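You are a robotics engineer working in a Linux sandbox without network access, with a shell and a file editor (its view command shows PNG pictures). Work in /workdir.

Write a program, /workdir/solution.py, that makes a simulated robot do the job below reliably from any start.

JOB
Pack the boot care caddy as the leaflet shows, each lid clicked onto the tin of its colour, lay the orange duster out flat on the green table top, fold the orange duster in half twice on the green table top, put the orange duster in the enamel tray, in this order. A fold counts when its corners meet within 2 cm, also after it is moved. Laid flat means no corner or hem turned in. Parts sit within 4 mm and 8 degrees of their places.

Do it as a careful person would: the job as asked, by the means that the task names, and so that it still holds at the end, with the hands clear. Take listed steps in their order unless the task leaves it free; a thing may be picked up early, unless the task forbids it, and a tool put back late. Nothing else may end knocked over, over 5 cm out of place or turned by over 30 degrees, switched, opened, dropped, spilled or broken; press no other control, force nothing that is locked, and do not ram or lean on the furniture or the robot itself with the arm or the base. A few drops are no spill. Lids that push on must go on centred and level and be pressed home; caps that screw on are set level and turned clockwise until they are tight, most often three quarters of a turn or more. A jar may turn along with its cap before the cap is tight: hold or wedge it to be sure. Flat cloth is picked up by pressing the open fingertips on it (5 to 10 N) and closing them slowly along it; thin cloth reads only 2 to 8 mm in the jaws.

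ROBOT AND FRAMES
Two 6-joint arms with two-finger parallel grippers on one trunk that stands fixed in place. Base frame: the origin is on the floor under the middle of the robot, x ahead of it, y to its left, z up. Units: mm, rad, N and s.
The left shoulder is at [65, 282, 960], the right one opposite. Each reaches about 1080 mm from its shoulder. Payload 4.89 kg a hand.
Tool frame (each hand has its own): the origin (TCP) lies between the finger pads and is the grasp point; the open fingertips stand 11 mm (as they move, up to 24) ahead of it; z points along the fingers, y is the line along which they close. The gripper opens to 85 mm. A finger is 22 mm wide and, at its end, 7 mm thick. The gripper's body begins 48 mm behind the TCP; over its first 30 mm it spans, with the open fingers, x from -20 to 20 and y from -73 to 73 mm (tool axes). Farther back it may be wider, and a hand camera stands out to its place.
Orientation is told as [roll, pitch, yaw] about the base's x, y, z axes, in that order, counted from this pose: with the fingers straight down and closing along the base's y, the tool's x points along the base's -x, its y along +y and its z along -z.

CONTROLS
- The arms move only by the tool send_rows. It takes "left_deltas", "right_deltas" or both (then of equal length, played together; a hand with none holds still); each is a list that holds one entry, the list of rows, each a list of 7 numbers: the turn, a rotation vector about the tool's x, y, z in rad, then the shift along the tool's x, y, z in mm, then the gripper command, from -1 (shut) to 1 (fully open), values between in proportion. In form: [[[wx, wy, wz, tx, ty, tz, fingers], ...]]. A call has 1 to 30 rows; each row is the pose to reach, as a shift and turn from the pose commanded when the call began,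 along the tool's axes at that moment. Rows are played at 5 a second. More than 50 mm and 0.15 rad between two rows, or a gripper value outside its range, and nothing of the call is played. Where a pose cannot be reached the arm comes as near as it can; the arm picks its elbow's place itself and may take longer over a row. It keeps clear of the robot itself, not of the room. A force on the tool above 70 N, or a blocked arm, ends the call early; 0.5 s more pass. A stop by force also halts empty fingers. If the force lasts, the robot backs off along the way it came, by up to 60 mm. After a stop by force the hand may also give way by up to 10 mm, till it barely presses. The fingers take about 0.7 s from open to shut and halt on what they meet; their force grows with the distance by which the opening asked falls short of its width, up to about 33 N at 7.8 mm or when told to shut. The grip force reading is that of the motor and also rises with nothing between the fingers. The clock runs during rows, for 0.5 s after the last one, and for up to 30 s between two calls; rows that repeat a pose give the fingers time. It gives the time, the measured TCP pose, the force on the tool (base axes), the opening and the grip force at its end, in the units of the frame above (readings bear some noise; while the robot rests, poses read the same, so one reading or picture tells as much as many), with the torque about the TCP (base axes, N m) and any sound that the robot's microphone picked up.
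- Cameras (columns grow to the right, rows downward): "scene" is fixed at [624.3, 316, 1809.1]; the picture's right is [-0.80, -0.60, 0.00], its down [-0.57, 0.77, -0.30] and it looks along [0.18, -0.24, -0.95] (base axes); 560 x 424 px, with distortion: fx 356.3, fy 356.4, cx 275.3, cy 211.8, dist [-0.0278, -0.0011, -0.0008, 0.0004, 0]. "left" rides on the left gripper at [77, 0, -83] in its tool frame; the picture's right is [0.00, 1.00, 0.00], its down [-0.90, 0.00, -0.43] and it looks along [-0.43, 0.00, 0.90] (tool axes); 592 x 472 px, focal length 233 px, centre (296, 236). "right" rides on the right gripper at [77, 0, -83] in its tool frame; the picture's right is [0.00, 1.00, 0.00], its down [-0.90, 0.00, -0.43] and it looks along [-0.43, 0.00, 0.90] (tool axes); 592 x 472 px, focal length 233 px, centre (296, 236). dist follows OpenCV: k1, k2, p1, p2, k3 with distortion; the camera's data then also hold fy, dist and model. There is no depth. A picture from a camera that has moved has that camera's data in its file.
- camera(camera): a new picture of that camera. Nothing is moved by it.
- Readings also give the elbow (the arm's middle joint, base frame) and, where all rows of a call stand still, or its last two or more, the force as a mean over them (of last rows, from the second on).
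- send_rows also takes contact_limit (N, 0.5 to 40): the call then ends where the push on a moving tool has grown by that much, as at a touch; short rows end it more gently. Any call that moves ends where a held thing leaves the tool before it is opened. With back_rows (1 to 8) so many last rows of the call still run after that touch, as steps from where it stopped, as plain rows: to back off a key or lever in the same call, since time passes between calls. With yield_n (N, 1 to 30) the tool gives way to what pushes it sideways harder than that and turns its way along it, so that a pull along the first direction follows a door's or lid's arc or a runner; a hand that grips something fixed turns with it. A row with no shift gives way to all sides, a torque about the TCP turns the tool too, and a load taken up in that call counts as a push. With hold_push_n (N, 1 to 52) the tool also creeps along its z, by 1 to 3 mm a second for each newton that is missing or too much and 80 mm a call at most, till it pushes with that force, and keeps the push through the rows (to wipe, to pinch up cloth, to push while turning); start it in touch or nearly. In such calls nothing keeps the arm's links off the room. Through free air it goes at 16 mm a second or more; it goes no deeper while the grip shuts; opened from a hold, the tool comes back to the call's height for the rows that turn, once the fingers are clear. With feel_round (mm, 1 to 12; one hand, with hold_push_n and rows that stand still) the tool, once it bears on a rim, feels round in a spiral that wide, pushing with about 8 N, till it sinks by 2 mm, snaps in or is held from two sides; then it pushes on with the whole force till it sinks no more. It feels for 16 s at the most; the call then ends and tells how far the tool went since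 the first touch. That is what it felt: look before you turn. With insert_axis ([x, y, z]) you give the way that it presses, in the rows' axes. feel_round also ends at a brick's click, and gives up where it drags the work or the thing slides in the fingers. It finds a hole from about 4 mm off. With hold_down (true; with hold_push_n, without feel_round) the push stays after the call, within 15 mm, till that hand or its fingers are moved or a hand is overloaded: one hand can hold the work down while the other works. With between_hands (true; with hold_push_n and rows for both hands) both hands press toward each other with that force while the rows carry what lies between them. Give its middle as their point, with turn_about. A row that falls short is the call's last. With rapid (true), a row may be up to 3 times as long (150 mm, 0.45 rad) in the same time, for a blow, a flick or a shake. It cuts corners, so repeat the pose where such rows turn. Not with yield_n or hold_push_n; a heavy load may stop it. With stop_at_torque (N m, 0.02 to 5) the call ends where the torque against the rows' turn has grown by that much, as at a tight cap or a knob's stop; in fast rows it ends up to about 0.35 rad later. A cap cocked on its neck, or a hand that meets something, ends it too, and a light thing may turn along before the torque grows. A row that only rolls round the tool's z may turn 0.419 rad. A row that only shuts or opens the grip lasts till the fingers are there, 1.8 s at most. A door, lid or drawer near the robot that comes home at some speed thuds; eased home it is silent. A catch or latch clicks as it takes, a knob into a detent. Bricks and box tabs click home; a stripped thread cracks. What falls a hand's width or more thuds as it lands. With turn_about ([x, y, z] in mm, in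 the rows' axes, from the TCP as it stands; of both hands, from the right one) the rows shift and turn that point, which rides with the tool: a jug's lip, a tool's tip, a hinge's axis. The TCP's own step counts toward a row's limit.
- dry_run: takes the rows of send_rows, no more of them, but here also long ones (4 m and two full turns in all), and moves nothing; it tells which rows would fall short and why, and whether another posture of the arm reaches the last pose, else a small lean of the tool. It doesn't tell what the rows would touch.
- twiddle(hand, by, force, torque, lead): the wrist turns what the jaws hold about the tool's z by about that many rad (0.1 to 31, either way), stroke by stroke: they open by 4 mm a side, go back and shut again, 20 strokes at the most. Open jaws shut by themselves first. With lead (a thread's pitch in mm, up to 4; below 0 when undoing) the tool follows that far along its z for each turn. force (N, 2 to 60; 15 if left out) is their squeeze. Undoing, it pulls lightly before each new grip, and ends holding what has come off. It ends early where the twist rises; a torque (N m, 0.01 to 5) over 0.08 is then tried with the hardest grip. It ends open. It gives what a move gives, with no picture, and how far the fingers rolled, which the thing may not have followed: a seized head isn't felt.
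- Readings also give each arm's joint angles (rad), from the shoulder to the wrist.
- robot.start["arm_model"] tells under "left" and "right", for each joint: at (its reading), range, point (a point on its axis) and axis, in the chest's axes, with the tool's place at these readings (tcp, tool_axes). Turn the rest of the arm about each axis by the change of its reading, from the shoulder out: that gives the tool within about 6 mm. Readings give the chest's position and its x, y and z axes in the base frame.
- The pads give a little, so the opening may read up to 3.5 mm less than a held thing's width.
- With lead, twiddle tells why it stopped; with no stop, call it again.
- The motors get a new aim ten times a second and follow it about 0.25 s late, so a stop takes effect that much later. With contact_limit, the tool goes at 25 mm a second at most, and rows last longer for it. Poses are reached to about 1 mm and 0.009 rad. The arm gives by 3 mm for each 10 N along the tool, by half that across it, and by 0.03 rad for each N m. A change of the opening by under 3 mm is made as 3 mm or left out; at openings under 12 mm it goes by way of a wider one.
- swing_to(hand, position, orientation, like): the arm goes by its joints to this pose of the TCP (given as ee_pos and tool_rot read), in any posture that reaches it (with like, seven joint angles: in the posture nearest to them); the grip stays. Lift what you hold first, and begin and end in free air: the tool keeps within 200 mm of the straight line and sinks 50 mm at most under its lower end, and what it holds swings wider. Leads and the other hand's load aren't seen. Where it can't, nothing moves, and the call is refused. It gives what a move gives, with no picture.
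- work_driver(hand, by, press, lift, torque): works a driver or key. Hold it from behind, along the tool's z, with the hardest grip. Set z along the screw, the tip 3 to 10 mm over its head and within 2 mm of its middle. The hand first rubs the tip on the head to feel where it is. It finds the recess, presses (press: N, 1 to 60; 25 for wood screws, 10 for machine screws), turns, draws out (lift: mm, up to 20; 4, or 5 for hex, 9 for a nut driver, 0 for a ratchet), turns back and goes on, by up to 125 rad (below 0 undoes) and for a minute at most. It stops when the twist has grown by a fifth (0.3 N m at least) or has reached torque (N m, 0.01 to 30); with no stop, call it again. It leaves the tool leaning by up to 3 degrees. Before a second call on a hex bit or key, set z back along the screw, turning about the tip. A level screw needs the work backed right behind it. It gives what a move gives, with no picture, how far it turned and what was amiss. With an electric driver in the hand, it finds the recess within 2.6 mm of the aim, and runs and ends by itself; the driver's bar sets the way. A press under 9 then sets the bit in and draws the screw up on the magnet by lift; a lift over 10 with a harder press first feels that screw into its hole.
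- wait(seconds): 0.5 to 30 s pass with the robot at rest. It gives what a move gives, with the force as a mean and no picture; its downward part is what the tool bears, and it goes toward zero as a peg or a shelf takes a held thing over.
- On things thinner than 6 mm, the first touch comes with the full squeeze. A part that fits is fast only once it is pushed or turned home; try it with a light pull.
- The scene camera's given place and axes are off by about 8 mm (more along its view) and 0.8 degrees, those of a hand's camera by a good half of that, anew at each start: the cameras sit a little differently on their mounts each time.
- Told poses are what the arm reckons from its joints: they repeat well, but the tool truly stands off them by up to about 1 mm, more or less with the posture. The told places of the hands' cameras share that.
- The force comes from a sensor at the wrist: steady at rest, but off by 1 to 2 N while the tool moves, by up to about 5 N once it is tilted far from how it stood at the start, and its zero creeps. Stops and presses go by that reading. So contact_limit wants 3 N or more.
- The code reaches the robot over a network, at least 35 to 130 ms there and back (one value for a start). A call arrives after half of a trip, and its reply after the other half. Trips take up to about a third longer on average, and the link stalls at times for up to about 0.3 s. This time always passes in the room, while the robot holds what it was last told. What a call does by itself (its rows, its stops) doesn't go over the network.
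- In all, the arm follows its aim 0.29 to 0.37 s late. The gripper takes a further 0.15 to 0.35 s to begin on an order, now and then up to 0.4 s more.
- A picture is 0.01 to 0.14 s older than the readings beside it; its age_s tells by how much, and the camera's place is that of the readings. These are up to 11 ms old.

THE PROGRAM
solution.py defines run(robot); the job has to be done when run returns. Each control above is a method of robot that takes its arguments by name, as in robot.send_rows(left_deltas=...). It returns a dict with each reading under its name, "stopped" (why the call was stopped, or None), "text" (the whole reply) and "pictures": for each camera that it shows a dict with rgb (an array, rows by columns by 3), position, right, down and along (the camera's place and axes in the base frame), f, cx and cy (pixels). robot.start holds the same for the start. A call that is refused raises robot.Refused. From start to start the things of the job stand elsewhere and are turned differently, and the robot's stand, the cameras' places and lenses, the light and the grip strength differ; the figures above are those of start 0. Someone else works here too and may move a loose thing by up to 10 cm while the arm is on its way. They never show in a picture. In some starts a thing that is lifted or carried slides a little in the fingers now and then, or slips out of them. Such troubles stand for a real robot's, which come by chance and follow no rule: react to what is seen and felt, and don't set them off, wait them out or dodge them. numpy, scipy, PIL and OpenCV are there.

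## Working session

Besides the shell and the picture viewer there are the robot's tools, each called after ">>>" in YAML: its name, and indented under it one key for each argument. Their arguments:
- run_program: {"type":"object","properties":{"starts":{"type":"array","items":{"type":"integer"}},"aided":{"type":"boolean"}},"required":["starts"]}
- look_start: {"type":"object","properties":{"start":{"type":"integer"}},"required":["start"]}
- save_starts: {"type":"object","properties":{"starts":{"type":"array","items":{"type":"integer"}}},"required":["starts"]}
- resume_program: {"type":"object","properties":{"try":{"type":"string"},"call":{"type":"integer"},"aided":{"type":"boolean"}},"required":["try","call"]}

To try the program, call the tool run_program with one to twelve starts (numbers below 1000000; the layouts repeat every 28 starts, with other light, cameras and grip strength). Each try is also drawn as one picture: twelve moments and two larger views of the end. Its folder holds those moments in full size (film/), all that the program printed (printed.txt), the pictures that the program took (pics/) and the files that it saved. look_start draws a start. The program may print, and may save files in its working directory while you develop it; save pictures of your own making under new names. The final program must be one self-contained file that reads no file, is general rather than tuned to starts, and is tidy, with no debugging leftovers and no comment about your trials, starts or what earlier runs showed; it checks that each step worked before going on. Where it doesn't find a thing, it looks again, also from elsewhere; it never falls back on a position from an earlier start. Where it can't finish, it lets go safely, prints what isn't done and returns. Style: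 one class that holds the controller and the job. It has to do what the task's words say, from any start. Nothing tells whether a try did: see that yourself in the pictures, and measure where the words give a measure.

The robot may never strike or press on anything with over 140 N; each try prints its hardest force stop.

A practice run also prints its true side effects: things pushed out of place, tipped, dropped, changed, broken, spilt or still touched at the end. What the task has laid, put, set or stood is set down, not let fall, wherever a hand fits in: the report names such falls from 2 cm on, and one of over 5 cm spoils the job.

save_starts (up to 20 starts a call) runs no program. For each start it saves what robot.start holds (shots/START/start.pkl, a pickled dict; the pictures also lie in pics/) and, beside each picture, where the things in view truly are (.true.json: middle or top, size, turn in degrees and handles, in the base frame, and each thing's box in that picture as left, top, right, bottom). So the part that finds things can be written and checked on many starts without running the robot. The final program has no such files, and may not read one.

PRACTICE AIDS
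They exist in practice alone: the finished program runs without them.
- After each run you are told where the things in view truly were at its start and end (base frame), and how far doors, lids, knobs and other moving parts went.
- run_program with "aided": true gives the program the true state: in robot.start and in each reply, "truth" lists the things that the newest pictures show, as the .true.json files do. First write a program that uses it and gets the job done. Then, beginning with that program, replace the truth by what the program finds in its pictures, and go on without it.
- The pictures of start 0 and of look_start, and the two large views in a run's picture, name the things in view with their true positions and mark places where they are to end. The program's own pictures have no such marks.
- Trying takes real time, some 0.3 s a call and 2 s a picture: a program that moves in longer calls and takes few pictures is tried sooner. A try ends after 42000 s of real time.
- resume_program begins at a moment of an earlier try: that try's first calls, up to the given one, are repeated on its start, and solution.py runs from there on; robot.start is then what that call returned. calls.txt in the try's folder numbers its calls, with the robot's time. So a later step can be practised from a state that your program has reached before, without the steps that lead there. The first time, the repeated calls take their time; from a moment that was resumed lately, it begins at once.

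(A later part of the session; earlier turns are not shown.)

>>> run_program:
  starts: [364,368,371,374,377,380,383,386,390,393,395,398]
  aided: true

```text
start 364: the program ran to its end; ended at 744 s after 363 calls; force stops 0; side effects: none; picture: runs/087_start364/film.png
truly, at the start (base frame, mm): boot care caddy middle [956.0, 351.0, 753.0], turned -92.0 degrees; black polish tin middle [733.0, 222.0, 757.0], turned 140.0 degrees; red polish tin middle [790.0, 25.0, 757.0], turned -13.0 degrees; green polish tin middle [745.0, 407.0, 757.0], turned 74.0 degrees; black shoe brush middle [941.0, 154.0, 757.0], turned -108.0 degrees; yellow shoe brush middle [823.0, 306.0, 757.0], turned -99.0 degrees; leather oil bottle middle [871.0, 130.0, 777.0], turned -4.0 degrees; black tin lid middle [667.0, 135.0, 746.0], turned -94.0 degrees; red tin lid middle [646.0, 439.0, 746.0], turned 39.0 degrees; green tin lid middle [693.0, 322.0, 746.0], turned -125.0 degrees; orange duster middle [941.0, -319.0, 763.0], its own corners [[997.0, -248.0, 744.0], [1008.0, -305.0, 750.0], [828.0, -340.0, 741.0], [893.0, -220.0, 747.0]], 28% lying open; green table top top [850.0, -210.0, 740.0], turned -90.0 degrees; tray top [726.0, -229.0, 744.0], turned -95.0 degrees; enamel tray middle [726.0, -229.0, 752.0], turned -95.0 degrees
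truly, at the end (base frame, mm): boot care caddy middle [957.0, 351.0, 753.0], turned -92.0 degrees; green polish tin middle [978.0, 306.0, 769.0], turned 65.0 degrees; black shoe brush middle [922.0, 416.0, 769.0], turned -92.0 degrees; yellow shoe brush middle [920.0, 291.0, 769.0], turned -92.0 degrees; leather oil bottle middle [975.0, 247.0, 789.0], turned 13.0 degrees; black tin lid middle [983.0, 442.0, 783.0], turned -54.0 degrees; red tin lid middle [980.0, 375.0, 783.0], turned 67.0 degrees; green tin lid middle [978.0, 306.0, 783.0], turned -84.0 degrees; orange duster middle [725.0, -231.0, 748.0], its own corners [[648.0, -292.0, 749.0], [649.0, -287.0, 751.0], [654.0, -286.0, 755.0], [647.0, -293.0, 747.0]], 27% lying open; green table top top [850.0, -210.0, 740.0], turned -90.0 degrees; tray top [727.0, -229.0, 744.0], turned -95.0 degrees; enamel tray middle [727.0, -229.0, 752.0], turned -95.0 degrees; roller wing nut middle [790.0, -675.0, 883.0], turned -90.0 degrees; end collar middle [790.0, -675.0, 866.0], turned -90.0 degrees
The job is done.

start 368: the program ran to its end; ended at 1014 s after 487 calls; force stops 0; side effects: none; picture: runs/087_start368/film.png
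truly, at the start (base frame, mm): boot care caddy middle [916.0, 132.0, 753.0], turned 87.0 degrees; black polish tin middle [765.0, 334.0, 757.0], turned -173.0 degrees; red polish tin middle [763.0, 241.0, 757.0], turned -83.0 degrees; green polish tin middle [778.0, 158.0, 757.0], turned -137.0 degrees; black shoe brush middle [741.0, -23.0, 757.0], turned 156.0 degrees; yellow shoe brush middle [901.0, 368.0, 757.0], turned 121.0 degrees; leather oil bottle middle [699.0, 120.0, 777.0], turned -58.0 degrees; black tin lid middle [628.0, 166.0, 746.0], turned 111.0 degrees; red tin lid middle [666.0, 394.0, 746.0], turned 121.0 degrees; green tin lid middle [635.0, 295.0, 746.0], turned 96.0 degrees; orange duster middle [950.0, -398.0, 762.0], its own corners [[1001.0, -332.0, 754.0], [1018.0, -386.0, 747.0], [838.0, -395.0, 741.0], [915.0, -293.0, 744.0]], 27% lying open; green table top top [850.0, -260.0, 740.0], turned -90.0 degrees; tray top [723.0, -375.0, 744.0], turned -84.0 degrees; enamel tray middle [723.0, -375.0, 752.0], turned -84.0 degrees
truly, at the end (base frame, mm): boot care caddy middle [955.0, 135.0, 753.0], turned 90.0 degrees; black polish tin middle [932.0, 43.0, 769.0], turned 167.0 degrees; green polish tin middle [933.0, 179.0, 769.0], turned -130.0 degrees; black shoe brush middle [988.0, 74.0, 769.0], turned 89.0 degrees; yellow shoe brush middle [989.0, 198.0, 769.0], turned -89.0 degrees; leather oil bottle middle [933.0, 238.0, 789.0], turned -24.0 degrees; black tin lid middle [932.0, 43.0, 783.0], turned 91.0 degrees; red tin lid middle [933.0, 112.0, 783.0], turned 66.0 degrees; green tin lid middle [933.0, 179.0, 783.0], turned 55.0 degrees; orange duster middle [723.0, -376.0, 748.0], its own corners [[659.0, -447.0, 752.0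], [659.0, -447.0, 748.0], [662.0, -454.0, 747.0], [661.0, -457.0, 745.0]], 27% lying open; green table top top [850.0, -260.0, 740.0], turned -90.0 degrees; tray top [723.0, -375.0, 744.0], turned -84.0 degrees; enamel tray middle [723.0, -375.0, 752.0], turned -84.0 degrees
The job is done.

start 371: the program ran to its end; ended at 779 s after 400 calls; force stops 0; side effects: none; picture: runs/087_start371/film.png
truly, at the start (base frame, mm): boot care caddy middle [920.0, 197.0, 753.0], turned -87.0 degrees; black polish tin middle [727.0, 201.0, 757.0], turned -132.0 degrees; red polish tin middle [748.0, 375.0, 757.0], turned -93.0 degrees; green polish tin middle [731.0, -2.0, 757.0], turned -80.0 degrees; black shoe brush middle [862.0, -13.0, 757.0], turned 97.0 degrees; yellow shoe brush middle [823.0, 370.0, 757.0], turned -90.0 degrees; leather oil bottle middle [808.0, 238.0, 777.0], turned -107.0 degrees; black tin lid middle [721.0, 111.0, 746.0], turned -117.0 degrees; red tin lid middle [656.0, 418.0, 746.0], turned 38.0 degrees; green tin lid middle [696.0, 303.0, 746.0], turned -93.0 degrees; orange duster middle [951.0, -336.0, 763.0], its own corners [[1000.0, -258.0, 744.0], [1024.0, -321.0, 750.0], [863.0, -336.0, 741.0], [894.0, -251.0, 745.0]], 23% lying open; green table top top [850.0, -260.0, 740.0], turned -90.0 degrees; tray top [746.0, -376.0, 744.0], turned -81.0 degrees; enamel tray middle [746.0, -376.0, 752.0], turned -81.0 degrees
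truly, at the end (base frame, mm): boot care caddy middle [959.0, 196.0, 753.0], turned -90.0 degrees; black polish tin middle [980.0, 288.0, 769.0], turned -127.0 degrees; red polish tin middle [980.0, 219.0, 769.0], turned -99.0 degrees; green polish tin middle [980.0, 151.0, 769.0], turned -63.0 degrees; black shoe brush middle [924.0, 257.0, 769.0], turned -90.0 degrees; yellow shoe brush middle [922.0, 133.0, 769.0], turned 89.0 degrees; leather oil bottle middle [980.0, 93.0, 789.0], turned -162.0 degrees; black tin lid middle [980.0, 288.0, 783.0], turned -111.0 degrees; red tin lid middle [980.0, 219.0, 783.0], turned -16.0 degrees; green tin lid middle [980.0, 151.0, 783.0], turned -141.0 degrees; orange duster middle [752.0, -384.0, 749.0], its own corners [[703.0, -460.0, 760.0], [705.0, -475.0, 745.0], [711.0, -465.0, 751.0], [706.0, -462.0, 757.0]], 27% lying open; green table top top [850.0, -260.0, 740.0], turned -90.0 degrees; tray top [746.0, -376.0, 744.0], turned -81.0 degrees; enamel tray middle [746.0, -376.0, 752.0], turned -81.0 degrees
The job is done.

start 374: the program ran to its end; ended at 785 s after 389 calls; force stops 0; side effects: none; picture: runs/087_start374/film.png
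truly, at the start (base frame, mm): boot care caddy middle [947.0, 277.0, 753.0], turned -75.0 degrees; black polish tin middle [709.0, 285.0, 757.0], turned -89.0 degrees; red polish tin middle [791.0, 96.0, 757.0], turned -129.0 degrees; green polish tin middle [743.0, 385.0, 757.0], turned -14.0 degrees; black shoe brush middle [791.0, 244.0, 757.0], turned -78.0 degrees; yellow shoe brush middle [821.0, 374.0, 757.0], turned -93.0 degrees; leather oil bottle middle [639.0, 77.0, 777.0], turned 9.0 degrees; black tin lid middle [686.0, 170.0, 746.0], turned 116.0 degrees; red tin lid middle [651.0, 403.0, 746.0], turned -107.0 degrees; green tin lid middle [610.0, 312.0, 746.0], turned -53.0 degrees; orange duster middle [931.0, -355.0, 761.0], its own corners [[1006.0, -292.0, 746.0], [1015.0, -375.0, 744.0], [841.0, -338.0, 758.0], [913.0, -240.0, 744.0]], 31% lying open; green table top top [850.0, -260.0, 740.0], turned -90.0 degrees; tray top [754.0, -398.0, 744.0], turned -92.0 degrees; enamel tray middle [754.0, -398.0, 752.0], turned -92.0 degrees
truly, at the end (base frame, mm): boot care caddy middle [947.0, 277.0, 753.0], turned -75.0 degrees; black polish tin middle [944.0, 371.0, 769.0], turned -80.0 degrees; red polish tin middle [962.0, 306.0, 769.0], turned -120.0 degrees; green polish tin middle [980.0, 241.0, 769.0], turned -28.0 degrees; black shoe brush middle [898.0, 326.0, 769.0], turned -75.0 degrees; yellow shoe brush middle [930.0, 205.0, 769.0], turned 106.0 degrees; leather oil bottle middle [996.0, 183.0, 789.0], turned -5.0 degrees; black tin lid middle [944.0, 371.0, 783.0], turned 114.0 degrees; red tin lid middle [962.0, 306.0, 783.0], turned -146.0 degrees; green tin lid middle [980.0, 241.0, 783.0], turned -79.0 degrees; orange duster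 middle [753.0, -392.0, 748.0], its own corners [[679.0, -452.0, 757.0], [680.0, -455.0, 756.0], [686.0, -459.0, 749.0], [685.0, -462.0, 745.0]], 27% lying open; green table top top [850.0, -260.0, 740.0], turned -90.0 degrees; tray top [754.0, -399.0, 744.0], turned -92.0 degrees; enamel tray middle [754.0, -399.0, 752.0], turned -92.0 degrees
The job is done.

start 377: the program ran to its end; ended at 801 s after 388 calls; force stops 0; side effects: none; picture: runs/087_start377/film.png
truly, at the start (base frame, mm): boot care caddy middle [950.0, 309.0, 753.0], turned 76.0 degrees; black polish tin middle [739.0, 356.0, 757.0], turned -89.0 degrees; red polish tin middle [731.0, 253.0, 757.0], turned -117.0 degrees; green polish tin middle [732.0, 428.0, 757.0], turned 4.0 degrees; black shoe brush middle [810.0, 273.0, 757.0], turned 73.0 degrees; yellow shoe brush middle [824.0, 428.0, 757.0], turned -83.0 degrees; leather oil bottle middle [766.0, 38.0, 777.0], turned -145.0 degrees; black tin lid middle [648.0, 254.0, 746.0], turned 81.0 degrees; red tin lid middle [655.0, 366.0, 746.0], turned -81.0 degrees; green tin lid middle [861.0, 40.0, 746.0], turned -58.0 degrees; orange duster middle [942.0, -294.0, 763.0], its own corners [[988.0, -219.0, 757.0], [1025.0, -271.0, 749.0], [842.0, -317.0, 741.0], [896.0, -195.0, 745.0]], 28% lying open; green table top top [850.0, -210.0, 740.0], turned -90.0 degrees; tray top [727.0, -242.0, 744.0], turned -91.0 degrees; enamel tray middle [727.0, -242.0, 752.0], turned -91.0 degrees; rusty toothed disc middle [880.0, -540.0, 746.0], turned -90.0 degrees; roller wing nut middle [790.0, -675.0, 883.0], turned -90.0 degrees
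truly, at the end (base frame, mm): boot care caddy middle [951.0, 309.0, 753.0], turned 77.0 degrees; black polish tin middle [908.0, 224.0, 769.0], turned -61.0 degrees; black shoe brush middle [970.0, 242.0, 769.0], turned 77.0 degrees; yellow shoe brush middle [1000.0, 362.0, 769.0], turned -103.0 degrees; leather oil bottle middle [953.0, 414.0, 789.0], turned -69.0 degrees; black tin lid middle [908.0, 224.0, 783.0], turned 97.0 degrees; red tin lid middle [923.0, 290.0, 783.0], turned -65.0 degrees; green tin lid middle [940.0, 358.0, 783.0], turned -5.0 degrees; orange duster middle [725.0, -241.0, 748.0], its own corners [[656.0, -309.0, 748.0], [659.0, -307.0, 754.0], [654.0, -313.0, 745.0], [657.0, -310.0, 747.0]], 25% lying open; green table top top [850.0, -210.0, 740.0], turned -90.0 degrees; tray top [727.0, -242.0, 744.0], turned -91.0 degrees; enamel tray middle [727.0, -242.0, 752.0], turned -91.0 degrees; roller wing nut middle [790.0, -675.0, 883.0], turned -90.0 degrees; end collar middle [790.0, -675.0, 866.0], turned -90.0 degrees
The job is done.

start 380: the program ran to its end; ended at 1223 s after 578 calls; force stops 0; side effects: none; picture: runs/087_start380/film.png
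truly, at the start (base frame, mm): boot care caddy middle [390.0, 502.0, 753.0], turned 174.0 degrees; black polish tin middle [329.0, 377.0, 757.0], turned -131.0 degrees; red polish tin middle [705.0, 268.0, 757.0], turned -172.0 degrees; green polish tin middle [361.0, 247.0, 757.0], turned -103.0 degrees; black shoe brush middle [572.0, 257.0, 757.0], turned 99.0 degrees; yellow shoe brush middle [359.0, 309.0, 757.0], turned -3.0 degrees; leather oil bottle middle [648.0, 386.0, 777.0], turned -17.0 degrees; black tin lid middle [447.0, 171.0, 746.0], turned -31.0 degrees; red tin lid middle [318.0, 157.0, 746.0], turned 13.0 degrees; green tin lid middle [472.0, 321.0, 746.0], turned -122.0 degrees; orange duster middle [1020.0, 445.0, 762.0], its own corners [[944.0, 520.0, 744.0], [1028.0, 547.0, 751.0], [1024.0, 371.0, 762.0], [937.0, 374.0, 745.0]], 25% lying open; green table top top [960.0, 350.0, 740.0], turned 0.0 degrees; tray top [923.0, 227.0, 744.0], turned 7.0 degrees; leaflet middle [495.0, 684.0, 873.0], turned 0.0 degrees
truly, at the end (base frame, mm): boot care caddy middle [390.0, 501.0, 753.0], turned 174.0 degrees; red polish tin middle [411.0, 477.0, 769.0], turned -142.0 degrees; green polish tin middle [343.0, 483.0, 769.0], turned -1.0 degrees; black shoe brush middle [456.0, 530.0, 769.0], turned 174.0 degrees; yellow shoe brush middle [333.0, 542.0, 769.0], turned -6.0 degrees; black tin lid middle [479.0, 470.0, 783.0], turned 11.0 degrees; red tin lid middle [411.0, 477.0, 783.0], turned 68.0 degrees; green tin lid middle [343.0, 483.0, 783.0], turned -80.0 degrees; orange duster middle [549.0, 255.0, 758.0], its own corners [[530.0, 387.0, 741.0], [559.0, 259.0, 763.0], [620.0, 260.0, 743.0], [545.0, 255.0, 768.0]], 17% lying open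; green table top top [960.0, 350.0, 740.0], turned 0.0 degrees; tray top [924.0, 227.0, 744.0], turned 7.0 degrees; leaflet middle [495.0, 684.0, 873.0], turned 0.0 degrees
            ^^^^^^^^^^^^^^^^^^^^^^^^^^^
SystemError: budget

start 383: the program ran to its end; ended at 856 s after 418 calls; force stops 0; side effects: none; picture: runs/087_start383/film.png
truly, at the start (base frame, mm): boot care caddy middle [969.0, 362.0, 753.0], turned -78.0 degrees; black polish tin middle [765.0, 204.0, 757.0], turned 37.0 degrees; red polish tin middle [852.0, 43.0, 757.0], turned 48.0 degrees; green polish tin middle [707.0, 409.0, 757.0], turned -85.0 degrees; black shoe brush middle [854.0, 159.0, 757.0], turned 109.0 degrees; yellow shoe brush middle [792.0, 389.0, 757.0], turned -77.0 degrees; leather oil bottle middle [657.0, 175.0, 777.0], turned -33.0 degrees; black tin lid middle [668.0, 246.0, 746.0], turned -90.0 degrees; red tin lid middle [620.0, 460.0, 746.0], turned -179.0 degrees; green tin lid middle [622.0, 342.0, 746.0], turned -139.0 degrees; orange duster middle [943.0, -335.0, 762.0], its own corners [[1015.0, -256.0, 749.0], [1008.0, -320.0, 757.0], [835.0, -334.0, 741.0], [924.0, -246.0, 745.0]], 27% lying open; green table top top [850.0, -210.0, 740.0], turned -90.0 degrees; tray top [715.0, -183.0, 744.0], turned -97.0 degrees; enamel tray middle [715.0, -183.0, 752.0], turned -97.0 degrees
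truly, at the end (base frame, mm): boot care caddy middle [969.0, 362.0, 753.0], turned -78.0 degrees; green polish tin middle [999.0, 323.0, 769.0], turned -92.0 degrees; black shoe brush middle [923.0, 413.0, 769.0], turned 102.0 degrees; yellow shoe brush middle [948.0, 293.0, 769.0], turned -78.0 degrees; leather oil bottle middle [1011.0, 266.0, 789.0], turned -19.0 degrees; black tin lid middle [972.0, 456.0, 783.0], turned -36.0 degrees; red tin lid middle [985.0, 390.0, 783.0], turned 139.0 degrees; green tin lid middle [999.0, 323.0, 783.0], turned -169.0 degrees; orange duster middle [712.0, -185.0, 749.0], its own corners [[633.0, -246.0, 747.0], [639.0, -241.0, 749.0], [637.0, -240.0, 759.0], [631.0, -248.0, 745.0]], 27% lying open; green table top top [850.0, -210.0, 740.0], turned -90.0 degrees; tray top [715.0, -183.0, 744.0], turned -97.0 degrees; roller wing nut middle [790.0, -675.0, 883.0], turned -90.0 degrees; end collar middle [790.0, -675.0, 866.0], turned -90.0 degrees; enamel tray middle [715.0, -183.0, 752.0], turned -97.0 degrees
The job is done.

start 386: the program ran to its end; ended at 817 s after 382 calls; force stops 0; side effects: none; picture: runs/087_start386/film.png
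truly, at the start (base frame, mm): boot care caddy middle [951.0, 247.0, 753.0], turned 68.0 degrees; black polish tin middle [743.0, 303.0, 757.0], turned -90.0 degrees; red polish tin middle [746.0, 233.0, 757.0], turned -81.0 degrees; green polish tin middle [751.0, 378.0, 757.0], turned -86.0 degrees; black shoe brush middle [807.0, 214.0, 757.0], turned -92.0 degrees; yellow shoe brush middle [813.0, 342.0, 757.0], turned -88.0 degrees; leather oil bottle middle [809.0, 110.0, 777.0], turned -35.0 degrees; black tin lid middle [668.0, 231.0, 746.0], turned -3.0 degrees; red tin lid middle [673.0, 340.0, 746.0], turned -177.0 degrees; green tin lid middle [720.0, 117.0, 746.0], turned -6.0 degrees; orange duster middle [942.0, -341.0, 762.0], its own corners [[1003.0, -264.0, 747.0], [1028.0, -331.0, 749.0], [842.0, -332.0, 741.0], [905.0, -250.0, 744.0]], 26% lying open; green table top top [850.0, -260.0, 740.0], turned -90.0 degrees; tray top [719.0, -243.0, 744.0], turned -82.0 degrees; enamel tray middle [719.0, -243.0, 752.0], turned -82.0 degrees; rusty toothed disc middle [880.0, -590.0, 746.0], turned -90.0 degrees
truly, at the end (base frame, mm): boot care caddy middle [991.0, 249.0, 753.0], turned 83.0 degrees; black polish tin middle [957.0, 160.0, 769.0], turned -32.0 degrees; red polish tin middle [965.0, 229.0, 769.0], turned -71.0 degrees; green polish tin middle [975.0, 295.0, 769.0], turned -89.0 degrees; black shoe brush middle [1018.0, 182.0, 769.0], turned 82.0 degrees; yellow shoe brush middle [1033.0, 307.0, 769.0], turned -98.0 degrees; leather oil bottle middle [982.0, 355.0, 789.0], turned 36.0 degrees; black tin lid middle [957.0, 160.0, 783.0], turned 20.0 degrees; red tin lid middle [965.0, 229.0, 783.0], turned -142.0 degrees; green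 tin lid middle [975.0, 295.0, 783.0], turned 40.0 degrees; orange duster middle [719.0, -246.0, 748.0], its own corners [[658.0, -317.0, 759.0], [654.0, -317.0, 749.0], [659.0, -322.0, 747.0], [658.0, -328.0, 745.0]], 27% lying open; green table top top [850.0, -260.0, 740.0], turned -90.0 degrees; tray top [719.0, -243.0, 744.0], turned -82.0 degrees; enamel tray middle [719.0, -243.0, 752.0], turned -82.0 degrees
The job is done.

start 390: the program ran to its end; ended at 1208 s after 560 calls; force stops 0; side effects: none; picture: runs/087_start390/film.png
truly, at the start (base frame, mm): boot care caddy middle [447.0, 510.0, 753.0], turned -149.0 degrees; black polish tin middle [256.0, 471.0, 757.0], turned 92.0 degrees; red polish tin middle [417.0, 298.0, 757.0], turned 1.0 degrees; green polish tin middle [250.0, 324.0, 757.0], turned -26.0 degrees; black shoe brush middle [545.0, 334.0, 757.0], turned 164.0 degrees; yellow shoe brush middle [367.0, 368.0, 757.0], turned 179.0 degrees; leather oil bottle middle [335.0, 318.0, 777.0], turned 123.0 degrees; black tin lid middle [524.0, 222.0, 746.0], turned 120.0 degrees; red tin lid middle [269.0, 226.0, 746.0], turned 165.0 degrees; green tin lid middle [410.0, 211.0, 746.0], turned 18.0 degrees; orange duster middle [970.0, 499.0, 764.0], its own corners [[906.0, 569.0, 744.0], [968.0, 591.0, 744.0], [960.0, 415.0, 760.0], [877.0, 482.0, 744.0]], 26% lying open; green table top top [910.0, 400.0, 740.0], turned 0.0 degrees; tray top [957.0, 314.0, 744.0], turned 0.0 degrees; leaflet middle [445.0, 734.0, 873.0], turned 0.0 degrees
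truly, at the end (base frame, mm): boot care caddy middle [443.0, 554.0, 753.0], turned -165.0 degrees; black polish tin middle [537.0, 556.0, 769.0], turned 60.0 degrees; red polish tin middle [472.0, 539.0, 769.0], turned 16.0 degrees; green polish tin middle [406.0, 521.0, 769.0], turned -23.0 degrees; black shoe brush middle [495.0, 604.0, 769.0], turned -165.0 degrees; yellow shoe brush middle [375.0, 573.0, 769.0], turned -165.0 degrees; leather oil bottle middle [348.0, 507.0, 789.0], turned 125.0 degrees; black tin lid middle [537.0, 556.0, 783.0], turned 146.0 degrees; red tin lid middle [472.0, 539.0, 783.0], turned -168.0 degrees; green tin lid middle [406.0, 521.0, 783.0], turned 45.0 degrees; orange duster middle [516.0, 324.0, 742.0], its own corners [[402.0, 442.0, 741.0], [676.0, 334.0, 741.0], [677.0, 335.0, 743.0], [404.0, 441.0, 743.0]], 51% lying open; green table top top [910.0, 400.0, 740.0], turned 0.0 degrees; tray top [957.0, 314.0, 744.0], turned 0.0 degrees
            ^^^^^^^^^^^^^^^^^^^^^^^^^^^
SystemError: budget

start 393: the program ran to its end; ended at 851 s after 416 calls; force stops 0; side effects: none; picture: runs/087_start393/film.png
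truly, at the start (base frame, mm): boot care caddy middle [957.0, 293.0, 753.0], turned -122.0 degrees; black polish tin middle [697.0, 294.0, 757.0], turned -1.0 degrees; red polish tin middle [669.0, 92.0, 757.0], turned -62.0 degrees; green polish tin middle [748.0, 166.0, 757.0], turned -89.0 degrees; black shoe brush middle [810.0, 232.0, 757.0], turned -88.0 degrees; yellow shoe brush middle [769.0, 386.0, 757.0], turned -92.0 degrees; leather oil bottle middle [864.0, 10.0, 777.0], turned 19.0 degrees; black tin lid middle [677.0, 193.0, 746.0], turned -95.0 degrees; red tin lid middle [643.0, 383.0, 746.0], turned -79.0 degrees; green tin lid middle [763.0, -64.0, 746.0], turned -130.0 degrees; orange duster middle [938.0, -393.0, 763.0], its own corners [[994.0, -317.0, 747.0], [1004.0, -378.0, 753.0], [832.0, -404.0, 741.0], [897.0, -298.0, 745.0]], 27% lying open; green table top top [850.0, -260.0, 740.0], turned -90.0 degrees; tray top [727.0, -347.0, 744.0], turned -91.0 degrees; enamel tray middle [727.0, -347.0, 752.0], turned -91.0 degrees
truly, at the end (base frame, mm): boot care caddy middle [957.0, 293.0, 753.0], turned -122.0 degrees; black polish tin middle [1023.0, 359.0, 769.0], turned 9.0 degrees; red polish tin middle [988.0, 302.0, 769.0], turned -52.0 degrees; green polish tin middle [954.0, 243.0, 769.0], turned -79.0 degrees; black shoe brush middle [962.0, 363.0, 769.0], turned 58.0 degrees; yellow shoe brush middle [896.0, 258.0, 769.0], turned -122.0 degrees; leather oil bottle middle [921.0, 193.0, 789.0], turned 78.0 degrees; black tin lid middle [1023.0, 359.0, 783.0], turned -72.0 degrees; red tin lid middle [988.0, 302.0, 783.0], turned -81.0 degrees; green tin lid middle [954.0, 243.0, 783.0], turned -95.0 degrees; orange duster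 middle [730.0, -349.0, 751.0], its own corners [[655.0, -413.0, 748.0], [660.0, -416.0, 747.0], [660.0, -416.0, 745.0], [663.0, -410.0, 753.0]], 25% lying open; green table top top [850.0, -260.0, 740.0], turned -90.0 degrees; tray top [727.0, -347.0, 744.0], turned -91.0 degrees; enamel tray middle [727.0, -347.0, 752.0], turned -91.0 degrees
The job is done.

start 395: the program ran to its end; ended at 1217 s after 569 calls; force stops 0; side effects: none; picture: runs/087_start395/film.png
truly, at the start (base frame, mm): boot care caddy middle [936.0, 190.0, 753.0], turned 76.0 degrees; black polish tin middle [743.0, 296.0, 757.0], turned -90.0 degrees; red polish tin middle [744.0, 192.0, 757.0], turned -102.0 degrees; green polish tin middle [711.0, 374.0, 757.0], turned -86.0 degrees; black shoe brush middle [812.0, 224.0, 757.0], turned -83.0 degrees; yellow shoe brush middle [817.0, 342.0, 757.0], turned -87.0 degrees; leather oil bottle middle [828.0, -19.0, 777.0], turned 43.0 degrees; black tin lid middle [785.0, 71.0, 746.0], turned -173.0 degrees; red tin lid middle [631.0, 355.0, 746.0], turned 164.0 degrees; green tin lid middle [669.0, 270.0, 746.0], turned 100.0 degrees; orange duster middle [950.0, -360.0, 761.0], its own corners [[1054.0, -294.0, 753.0], [1027.0, -343.0, 751.0], [846.0, -359.0, 741.0], [910.0, -263.0, 745.0]], 28% lying open; green table top top [850.0, -260.0, 740.0], turned -90.0 degrees; tray top [717.0, -239.0, 744.0], turned -96.0 degrees; enamel tray middle [717.0, -239.0, 752.0], turned -96.0 degrees; rusty toothed disc middle [880.0, -590.0, 746.0], turned -90.0 degrees
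truly, at the end (base frame, mm): boot care caddy middle [974.0, 196.0, 753.0], turned 89.0 degrees; black polish tin middle [950.0, 104.0, 769.0], turned -86.0 degrees; red polish tin middle [950.0, 172.0, 769.0], turned -85.0 degrees; green polish tin middle [952.0, 240.0, 769.0], turned -93.0 degrees; black shoe brush middle [1007.0, 137.0, 769.0], turned 89.0 degrees; yellow shoe brush middle [1008.0, 258.0, 769.0], turned -90.0 degrees; leather oil bottle middle [952.0, 299.0, 789.0], turned 133.0 degrees; black tin lid middle [950.0, 104.0, 783.0], turned -156.0 degrees; red tin lid middle [950.0, 172.0, 783.0], turned -167.0 degrees; green tin lid middle [952.0, 240.0, 783.0], turned 142.0 degrees; orange duster middle [732.0, 17.0, 744.0], its own corners [[595.0, -17.0, 747.0], [622.0, -124.0, 741.0], [903.0, -66.0, 747.0], [853.0, 44.0, 745.0]], 68% lying open; green table top top [850.0, -260.0, 740.0], turned -90.0 degrees; tray top [717.0, -239.0, 744.0], turned -96.0 degrees; enamel tray middle [717.0, -239.0, 752.0], turned -96.0 degrees
            ^^^^^^^^^^^^^^^^^^^^^^^^^^^
SystemError: budget

start 398: the program ran to its end; ended at 1206 s after 572 calls; force stops 0; side effects: none; picture: runs/087_start398/film.png
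truly, at the start (base frame, mm): boot care caddy middle [951.0, 167.0, 753.0], turned 83.0 degrees; black polish tin middle [698.0, 277.0, 757.0], turned -80.0 degrees; red polish tin middle [826.0, 33.0, 757.0], turned -124.0 degrees; green polish tin middle [746.0, 374.0, 757.0], turned -90.0 degrees; black shoe brush middle [802.0, 203.0, 757.0], turned -180.0 degrees; yellow shoe brush middle [844.0, 305.0, 757.0], turned -92.0 degrees; leather oil bottle middle [701.0, 87.0, 777.0], turned -108.0 degrees; black tin lid middle [664.0, 168.0, 746.0], turned -132.0 degrees; red tin lid middle [658.0, 378.0, 746.0], turned -15.0 degrees; green tin lid middle [619.0, 299.0, 746.0], turned 3.0 degrees; orange duster middle [952.0, -366.0, 761.0], its own corners [[1065.0, -326.0, 744.0], [1039.0, -361.0, 744.0], [842.0, -380.0, 741.0], [888.0, -263.0, 744.0]], 32% lying open; green table top top [850.0, -260.0, 740.0], turned -90.0 degrees; tray top [738.0, -353.0, 744.0], turned -104.0 degrees; enamel tray middle [738.0, -353.0, 752.0], turned -104.0 degrees
truly, at the end (base frame, mm): boot care caddy middle [990.0, 171.0, 753.0], turned 90.0 degrees; black polish tin middle [968.0, 79.0, 769.0], turned -86.0 degrees; red polish tin middle [967.0, 148.0, 769.0], turned -119.0 degrees; green polish tin middle [968.0, 215.0, 769.0], turned -95.0 degrees; black shoe brush middle [1023.0, 110.0, 769.0], turned 90.0 degrees; yellow shoe brush middle [1024.0, 235.0, 769.0], turned -90.0 degrees; leather oil bottle middle [968.0, 274.0, 789.0], turned -31.0 degrees; black tin lid middle [968.0, 79.0, 783.0], turned -126.0 degrees; red tin lid middle [967.0, 148.0, 783.0], turned -69.0 degrees; green tin lid middle [968.0, 215.0, 783.0], turned 45.0 degrees; orange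 duster middle [743.0, -14.0, 743.0], its own corners [[575.0, 103.0, 756.0], [629.0, -174.0, 741.0], [910.0, -129.0, 741.0], [869.0, 135.0, 741.0]], 93% lying open; green table top top [850.0, -260.0, 740.0], turned -90.0 degrees; tray top [738.0, -353.0, 744.0], turned -104.0 degrees; enamel tray middle [738.0, -353.0, 752.0], turned -104.0 degrees
            ^^^^^^^^^^^^^^^^^^^^^^^^^^^
SystemError: budget
```

```bash
cd /workdir; dev/sum.sh 087
```

```text
087_start364 slip@29 slip@43 [173:D0 0.28] p0.0/5.6 p2.3/3.2 p2.3/0.0 p2.3/2.3 SPREAD [228:D0 0.88] [238:D0 0.95] wipe(-89) wipe(1) [259:D1 0.99 min285 top11] c2.0/2.0 [290:D2 0.52 [8, 11]] [300:D2 0.51 [7, 12]] c3.2/2.9 [331:D3 0.26 max7] c4.4 [362:D4 0.27 max13] 

087_start368 slip@139 [242:D0 0.27] p0.0/3.5 p2.5/3.5 p2.5/1.5 !not in the fingers<spread,hang,carry,check_grip> [291:D0 0.53] turn_over(-29) turn_over(2) slip@319 c8.5/0.0 !corners were not caught<smooth,turn_over,raise_hem,clasp> [326:D0 0.51] [336:D0 0.59] turn_over(1) turn_over(0) c1.5/2.0 [373:D0 0.9] [383:D1 1.0 min291 top10] c2.0/1.5 [414:D2 0.51 [5, 12]] [424:D2 0.52 [2, 9]] c2.8/2.5 [455:D3 0.26 max10] c4.0 [486:D4 0.27 max12] 

087_start371 slip@43 [200:D0 0.23] p0.0/6.3 p2.4/3.3 p2.4/0.0 p2.4/2.7 SPREAD [255:D0 0.74] [265:D0 0.85] wipe(101) wipe(10) [286:D0 0.95] tauten(25) [296:D1 0.99 min284 top11] c2.1/2.1 [327:D2 0.5 [7, 10]] [337:D2 0.51 [6, 9]] c2.4/2.4 [368:D3 0.26 max11] c3.6 [399:D4 0.27 max21] 

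087_start374 [163:D0 0.31] p0.0/1.9 p8.4/1.9 p8.4/2.9 [217:D0 0.71] turn_over(67) turn_over(0) c1.7/1.9 [254:D0 0.94] [264:D0 1.0] wipe(-90) wipe(-1) [285:D1 1.0 min289 top11] c1.9/1.9 [316:D2 0.51 [4, 8]] [326:D2 0.53 [5, 7]] c2.9/3.1 [357:D3 0.27 max17] c4.1 [388:D4 0.27 max17] 

087_start377 [163:D0 0.28] p0.0/2.2 p3.7/2.2 p1.9/8.1 [216:D0 0.68] wipe(-45) wipe(-5) [237:D0 0.86] turn_over(93) turn_over(0) c1.9/1.9 [274:D0 0.91] [284:D1 0.99 min290 top7] c1.9/1.9 [315:D2 0.5 [4, 5]] [325:D2 0.5 [4, 5]] c3.3/3.0 [356:D3 0.27 max9] c4.8 [387:D4 0.25 max12] 

087_start380 [156:D0 0.25] p6.4/0.0 p3.2/1.6 p0.0/1.6 p2.4/1.6 SPREAD [211:D0 0.61] turn_over(-7) c0.0/0.0 !corners were not caught<smooth,turn_over,raise_hem,clasp> [235:D0 0.62] [249:D0 1.0] [263:D1 0.98 min283 top10] c2.0/1.6 [296:D2 0.49 [5, 13]] [306:D2 0.53 [5, 11]] c0.0/0.0 !corners were not caught<fold_second,fold,raise_hem,clasp> [330:D2 0.5 [5, 10]] c0.0/0.0 !corners were not caught<fold_second,fold,raise_hem,clasp> [354:D0 0.48] [364:D0 0.51] turn_over(-89) turn_over(-1) c2.4/2.4 [403:D0 0.5] p2.4 p2.4/2.4 p3.2/2.4 p3.2/2.0 p2.0/1.2 slip@463 !not in the fingers<spread,hang,carry,check_grip> [472:D0 0.19] p4.4/40.0 p4.4/2.0 p3.2/2.0 p3.2/3.6x2 p3.2/0.0x4 !corner was not caught<finish_duster,flatten,take_hem,pinch_trailing> [578:D0 0.17] 

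087_start383 [163:D0 0.27] p6.6 p4.9/3.5 p4.5/2.4 p3.1/2.4 p3.1/1.8 p2.4/1.0 slip@239 !not in the fingers<spread,hang,carry,check_grip> [248:D0 0.26] p8.4/39.9 p2.8/3.5 p2.4/3.1 p2.4/2.4 SPREAD [303:D0 0.83] wipe(7) [314:D1 0.97 min277 top14] slip@332 c2.1/2.1 [345:D2 0.51 [3, 7]] [355:D2 0.51 [2, 6]] slip@372 c2.8/2.8 [386:D3 0.26 max10] c4.5 [417:D4 0.27 max17] 

087_start386 [172:D0 0.26] p0.0/7.5 p4.4/4.1 p2.7/2.7 SPREAD [220:D0 0.78] wipe(-87) wipe(1) [241:D0 0.87] turn_over(2) c2.0/2.0 [268:D0 0.91] [278:D1 1.0 min289 top9] c2.0/2.0 [309:D2 0.52 [3, 11]] [319:D2 0.52 [2, 9]] c3.1/2.7 [350:D3 0.27 max14] c4.4 [381:D4 0.27 max18] 

087_start390 [167:D0 0.26] p7.3 !get at the duster<take_hem,pinch_trailing,pinch,touch_down> [185:D0 0.41] wipe(-62) wipe(-3) [207:D0 0.58] turn_over(97) turn_over(6) slip@237 c1.6/1.6 [248:D0 0.77] [258:D0 1.0] [270:D1 0.99 min289 top8] c2.1/1.6 [305:D2 0.53 [7, 10]] [315:D2 0.5 [5, 10]] c0.0/0.0 !corners were not caught<fold_second,fold,raise_hem,clasp> [339:D0 0.48] [349:D0 0.52] turn_over(-91) turn_over(0) c2.3/2.3 [390:D0 0.52] p3.9 !get at the duster<take_hem,pinch_trailing,pinch,touch_down> [408:D0 0.22] p4.7 p2.1/2.3 p2.3/2.3 SPREAD [449:D0 0.75] turn_over(-10) c1.6/1.6 [476:D0 0.75] [486:D0 1.0] [496:D1 0.98 min281 top15] c2.1/2.1 [529:D2 0.52 [2, 5]] [539:D0 0.48] wipe(-92) wipe(-3) [560:D0 0.51] 

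087_start393 [163:D0 0.27] p0.0/4.0 p2.3/3.6 p2.3/0.0x3 p2.3/3.6 p2.3/3.2 dodge p2.3/2.0 SPREAD [263:D0 0.43] turn_over(-108) turn_over(-9) c1.6/2.0 [302:D0 0.87] [312:D1 0.99 min288 top9] c1.6/2.0 [343:D2 0.51 [2, 4]] [353:D2 0.51 [4, 5]] c2.3/2.3 [384:D3 0.26 max11] c4.3 [415:D4 0.25 max10] 

087_start395 [172:D0 0.28] p3.0 p2.3/3.0 p2.3/1.5 SPREAD [211:D0 0.7] turn_over(-11) c0.0/0.0 !corners were not caught<smooth,turn_over,raise_hem,clasp> [235:D0 0.72] [245:D0 0.88] turn_over(-1) c1.5/1.9 [272:D0 0.94] [282:D1 1.0 min289 top9] c1.9/1.9 [313:D2 0.51 [5, 6]] [323:D2 0.53 [6, 7]] c3.0/2.3 [354:D3 0.28 max15] c3.0 !corners were not caught<finish_duster,stow,clasp> [382:D3 0.25 max14] c9.1 !corners were not caught<finish_duster,stow,clasp> [410:D3 0.25 max16] !not slide into place<finish_duster,stow,present> [455:D0 0.25] p0.0/0.0 !duster was not caught<finish_duster,flatten,take_hem,lift_heap> [465:D0 0.19] p1.9/0.0 p1.9/3.4 p2.3/3.0 p2.3/2.3 SPREAD [519:D0 0.34] p4.2/40.7 p2.7/2.3 p2.3/2.3 SPREAD [559:D0 0.46] wipe(3) [569:D0 0.68] 

087_start398 [176:D0 0.32] p0.0/4.3 p2.8/2.0 p2.8/0.0 p2.8/2.4 SPREAD [231:D0 0.5] wipe(-17) [241:D0 0.66] turn_over(-92) turn_over(-1) c10.8/0.0 !corners were not caught<smooth,turn_over,raise_hem,clasp> [275:D0 0.69] [285:D0 0.8] turn_over(1) c2.0/0.0 !corners were not caught<smooth,turn_over,raise_hem,clasp> [309:D0 0.84] [319:D0 0.9] turn_over(1) c2.0/0.0 !corners were not caught<smooth,turn_over,raise_hem,clasp> [343:D0 0.9] [353:D0 0.94] tauten(25) [363:D0 0.95] turn_over(0) c2.0/2.0 [390:D0 0.91] [400:D1 1.0 min291 top9] c2.0/1.5 [431:D0 0.54] wipe(-2) wipe(0) [452:D0 0.54] p2.4 p2.8/2.4x2 slip@488 !not in the fingers<flatten,spread,carry,check_grip> [497:D0 0.24] p4.8/40.0 p2.8/3.6 p0.0/3.6 p2.4/3.6 p2.4/2.4 SPREAD [559:D0 0.66] wipe(-11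) [572:D0 0.93] 
```

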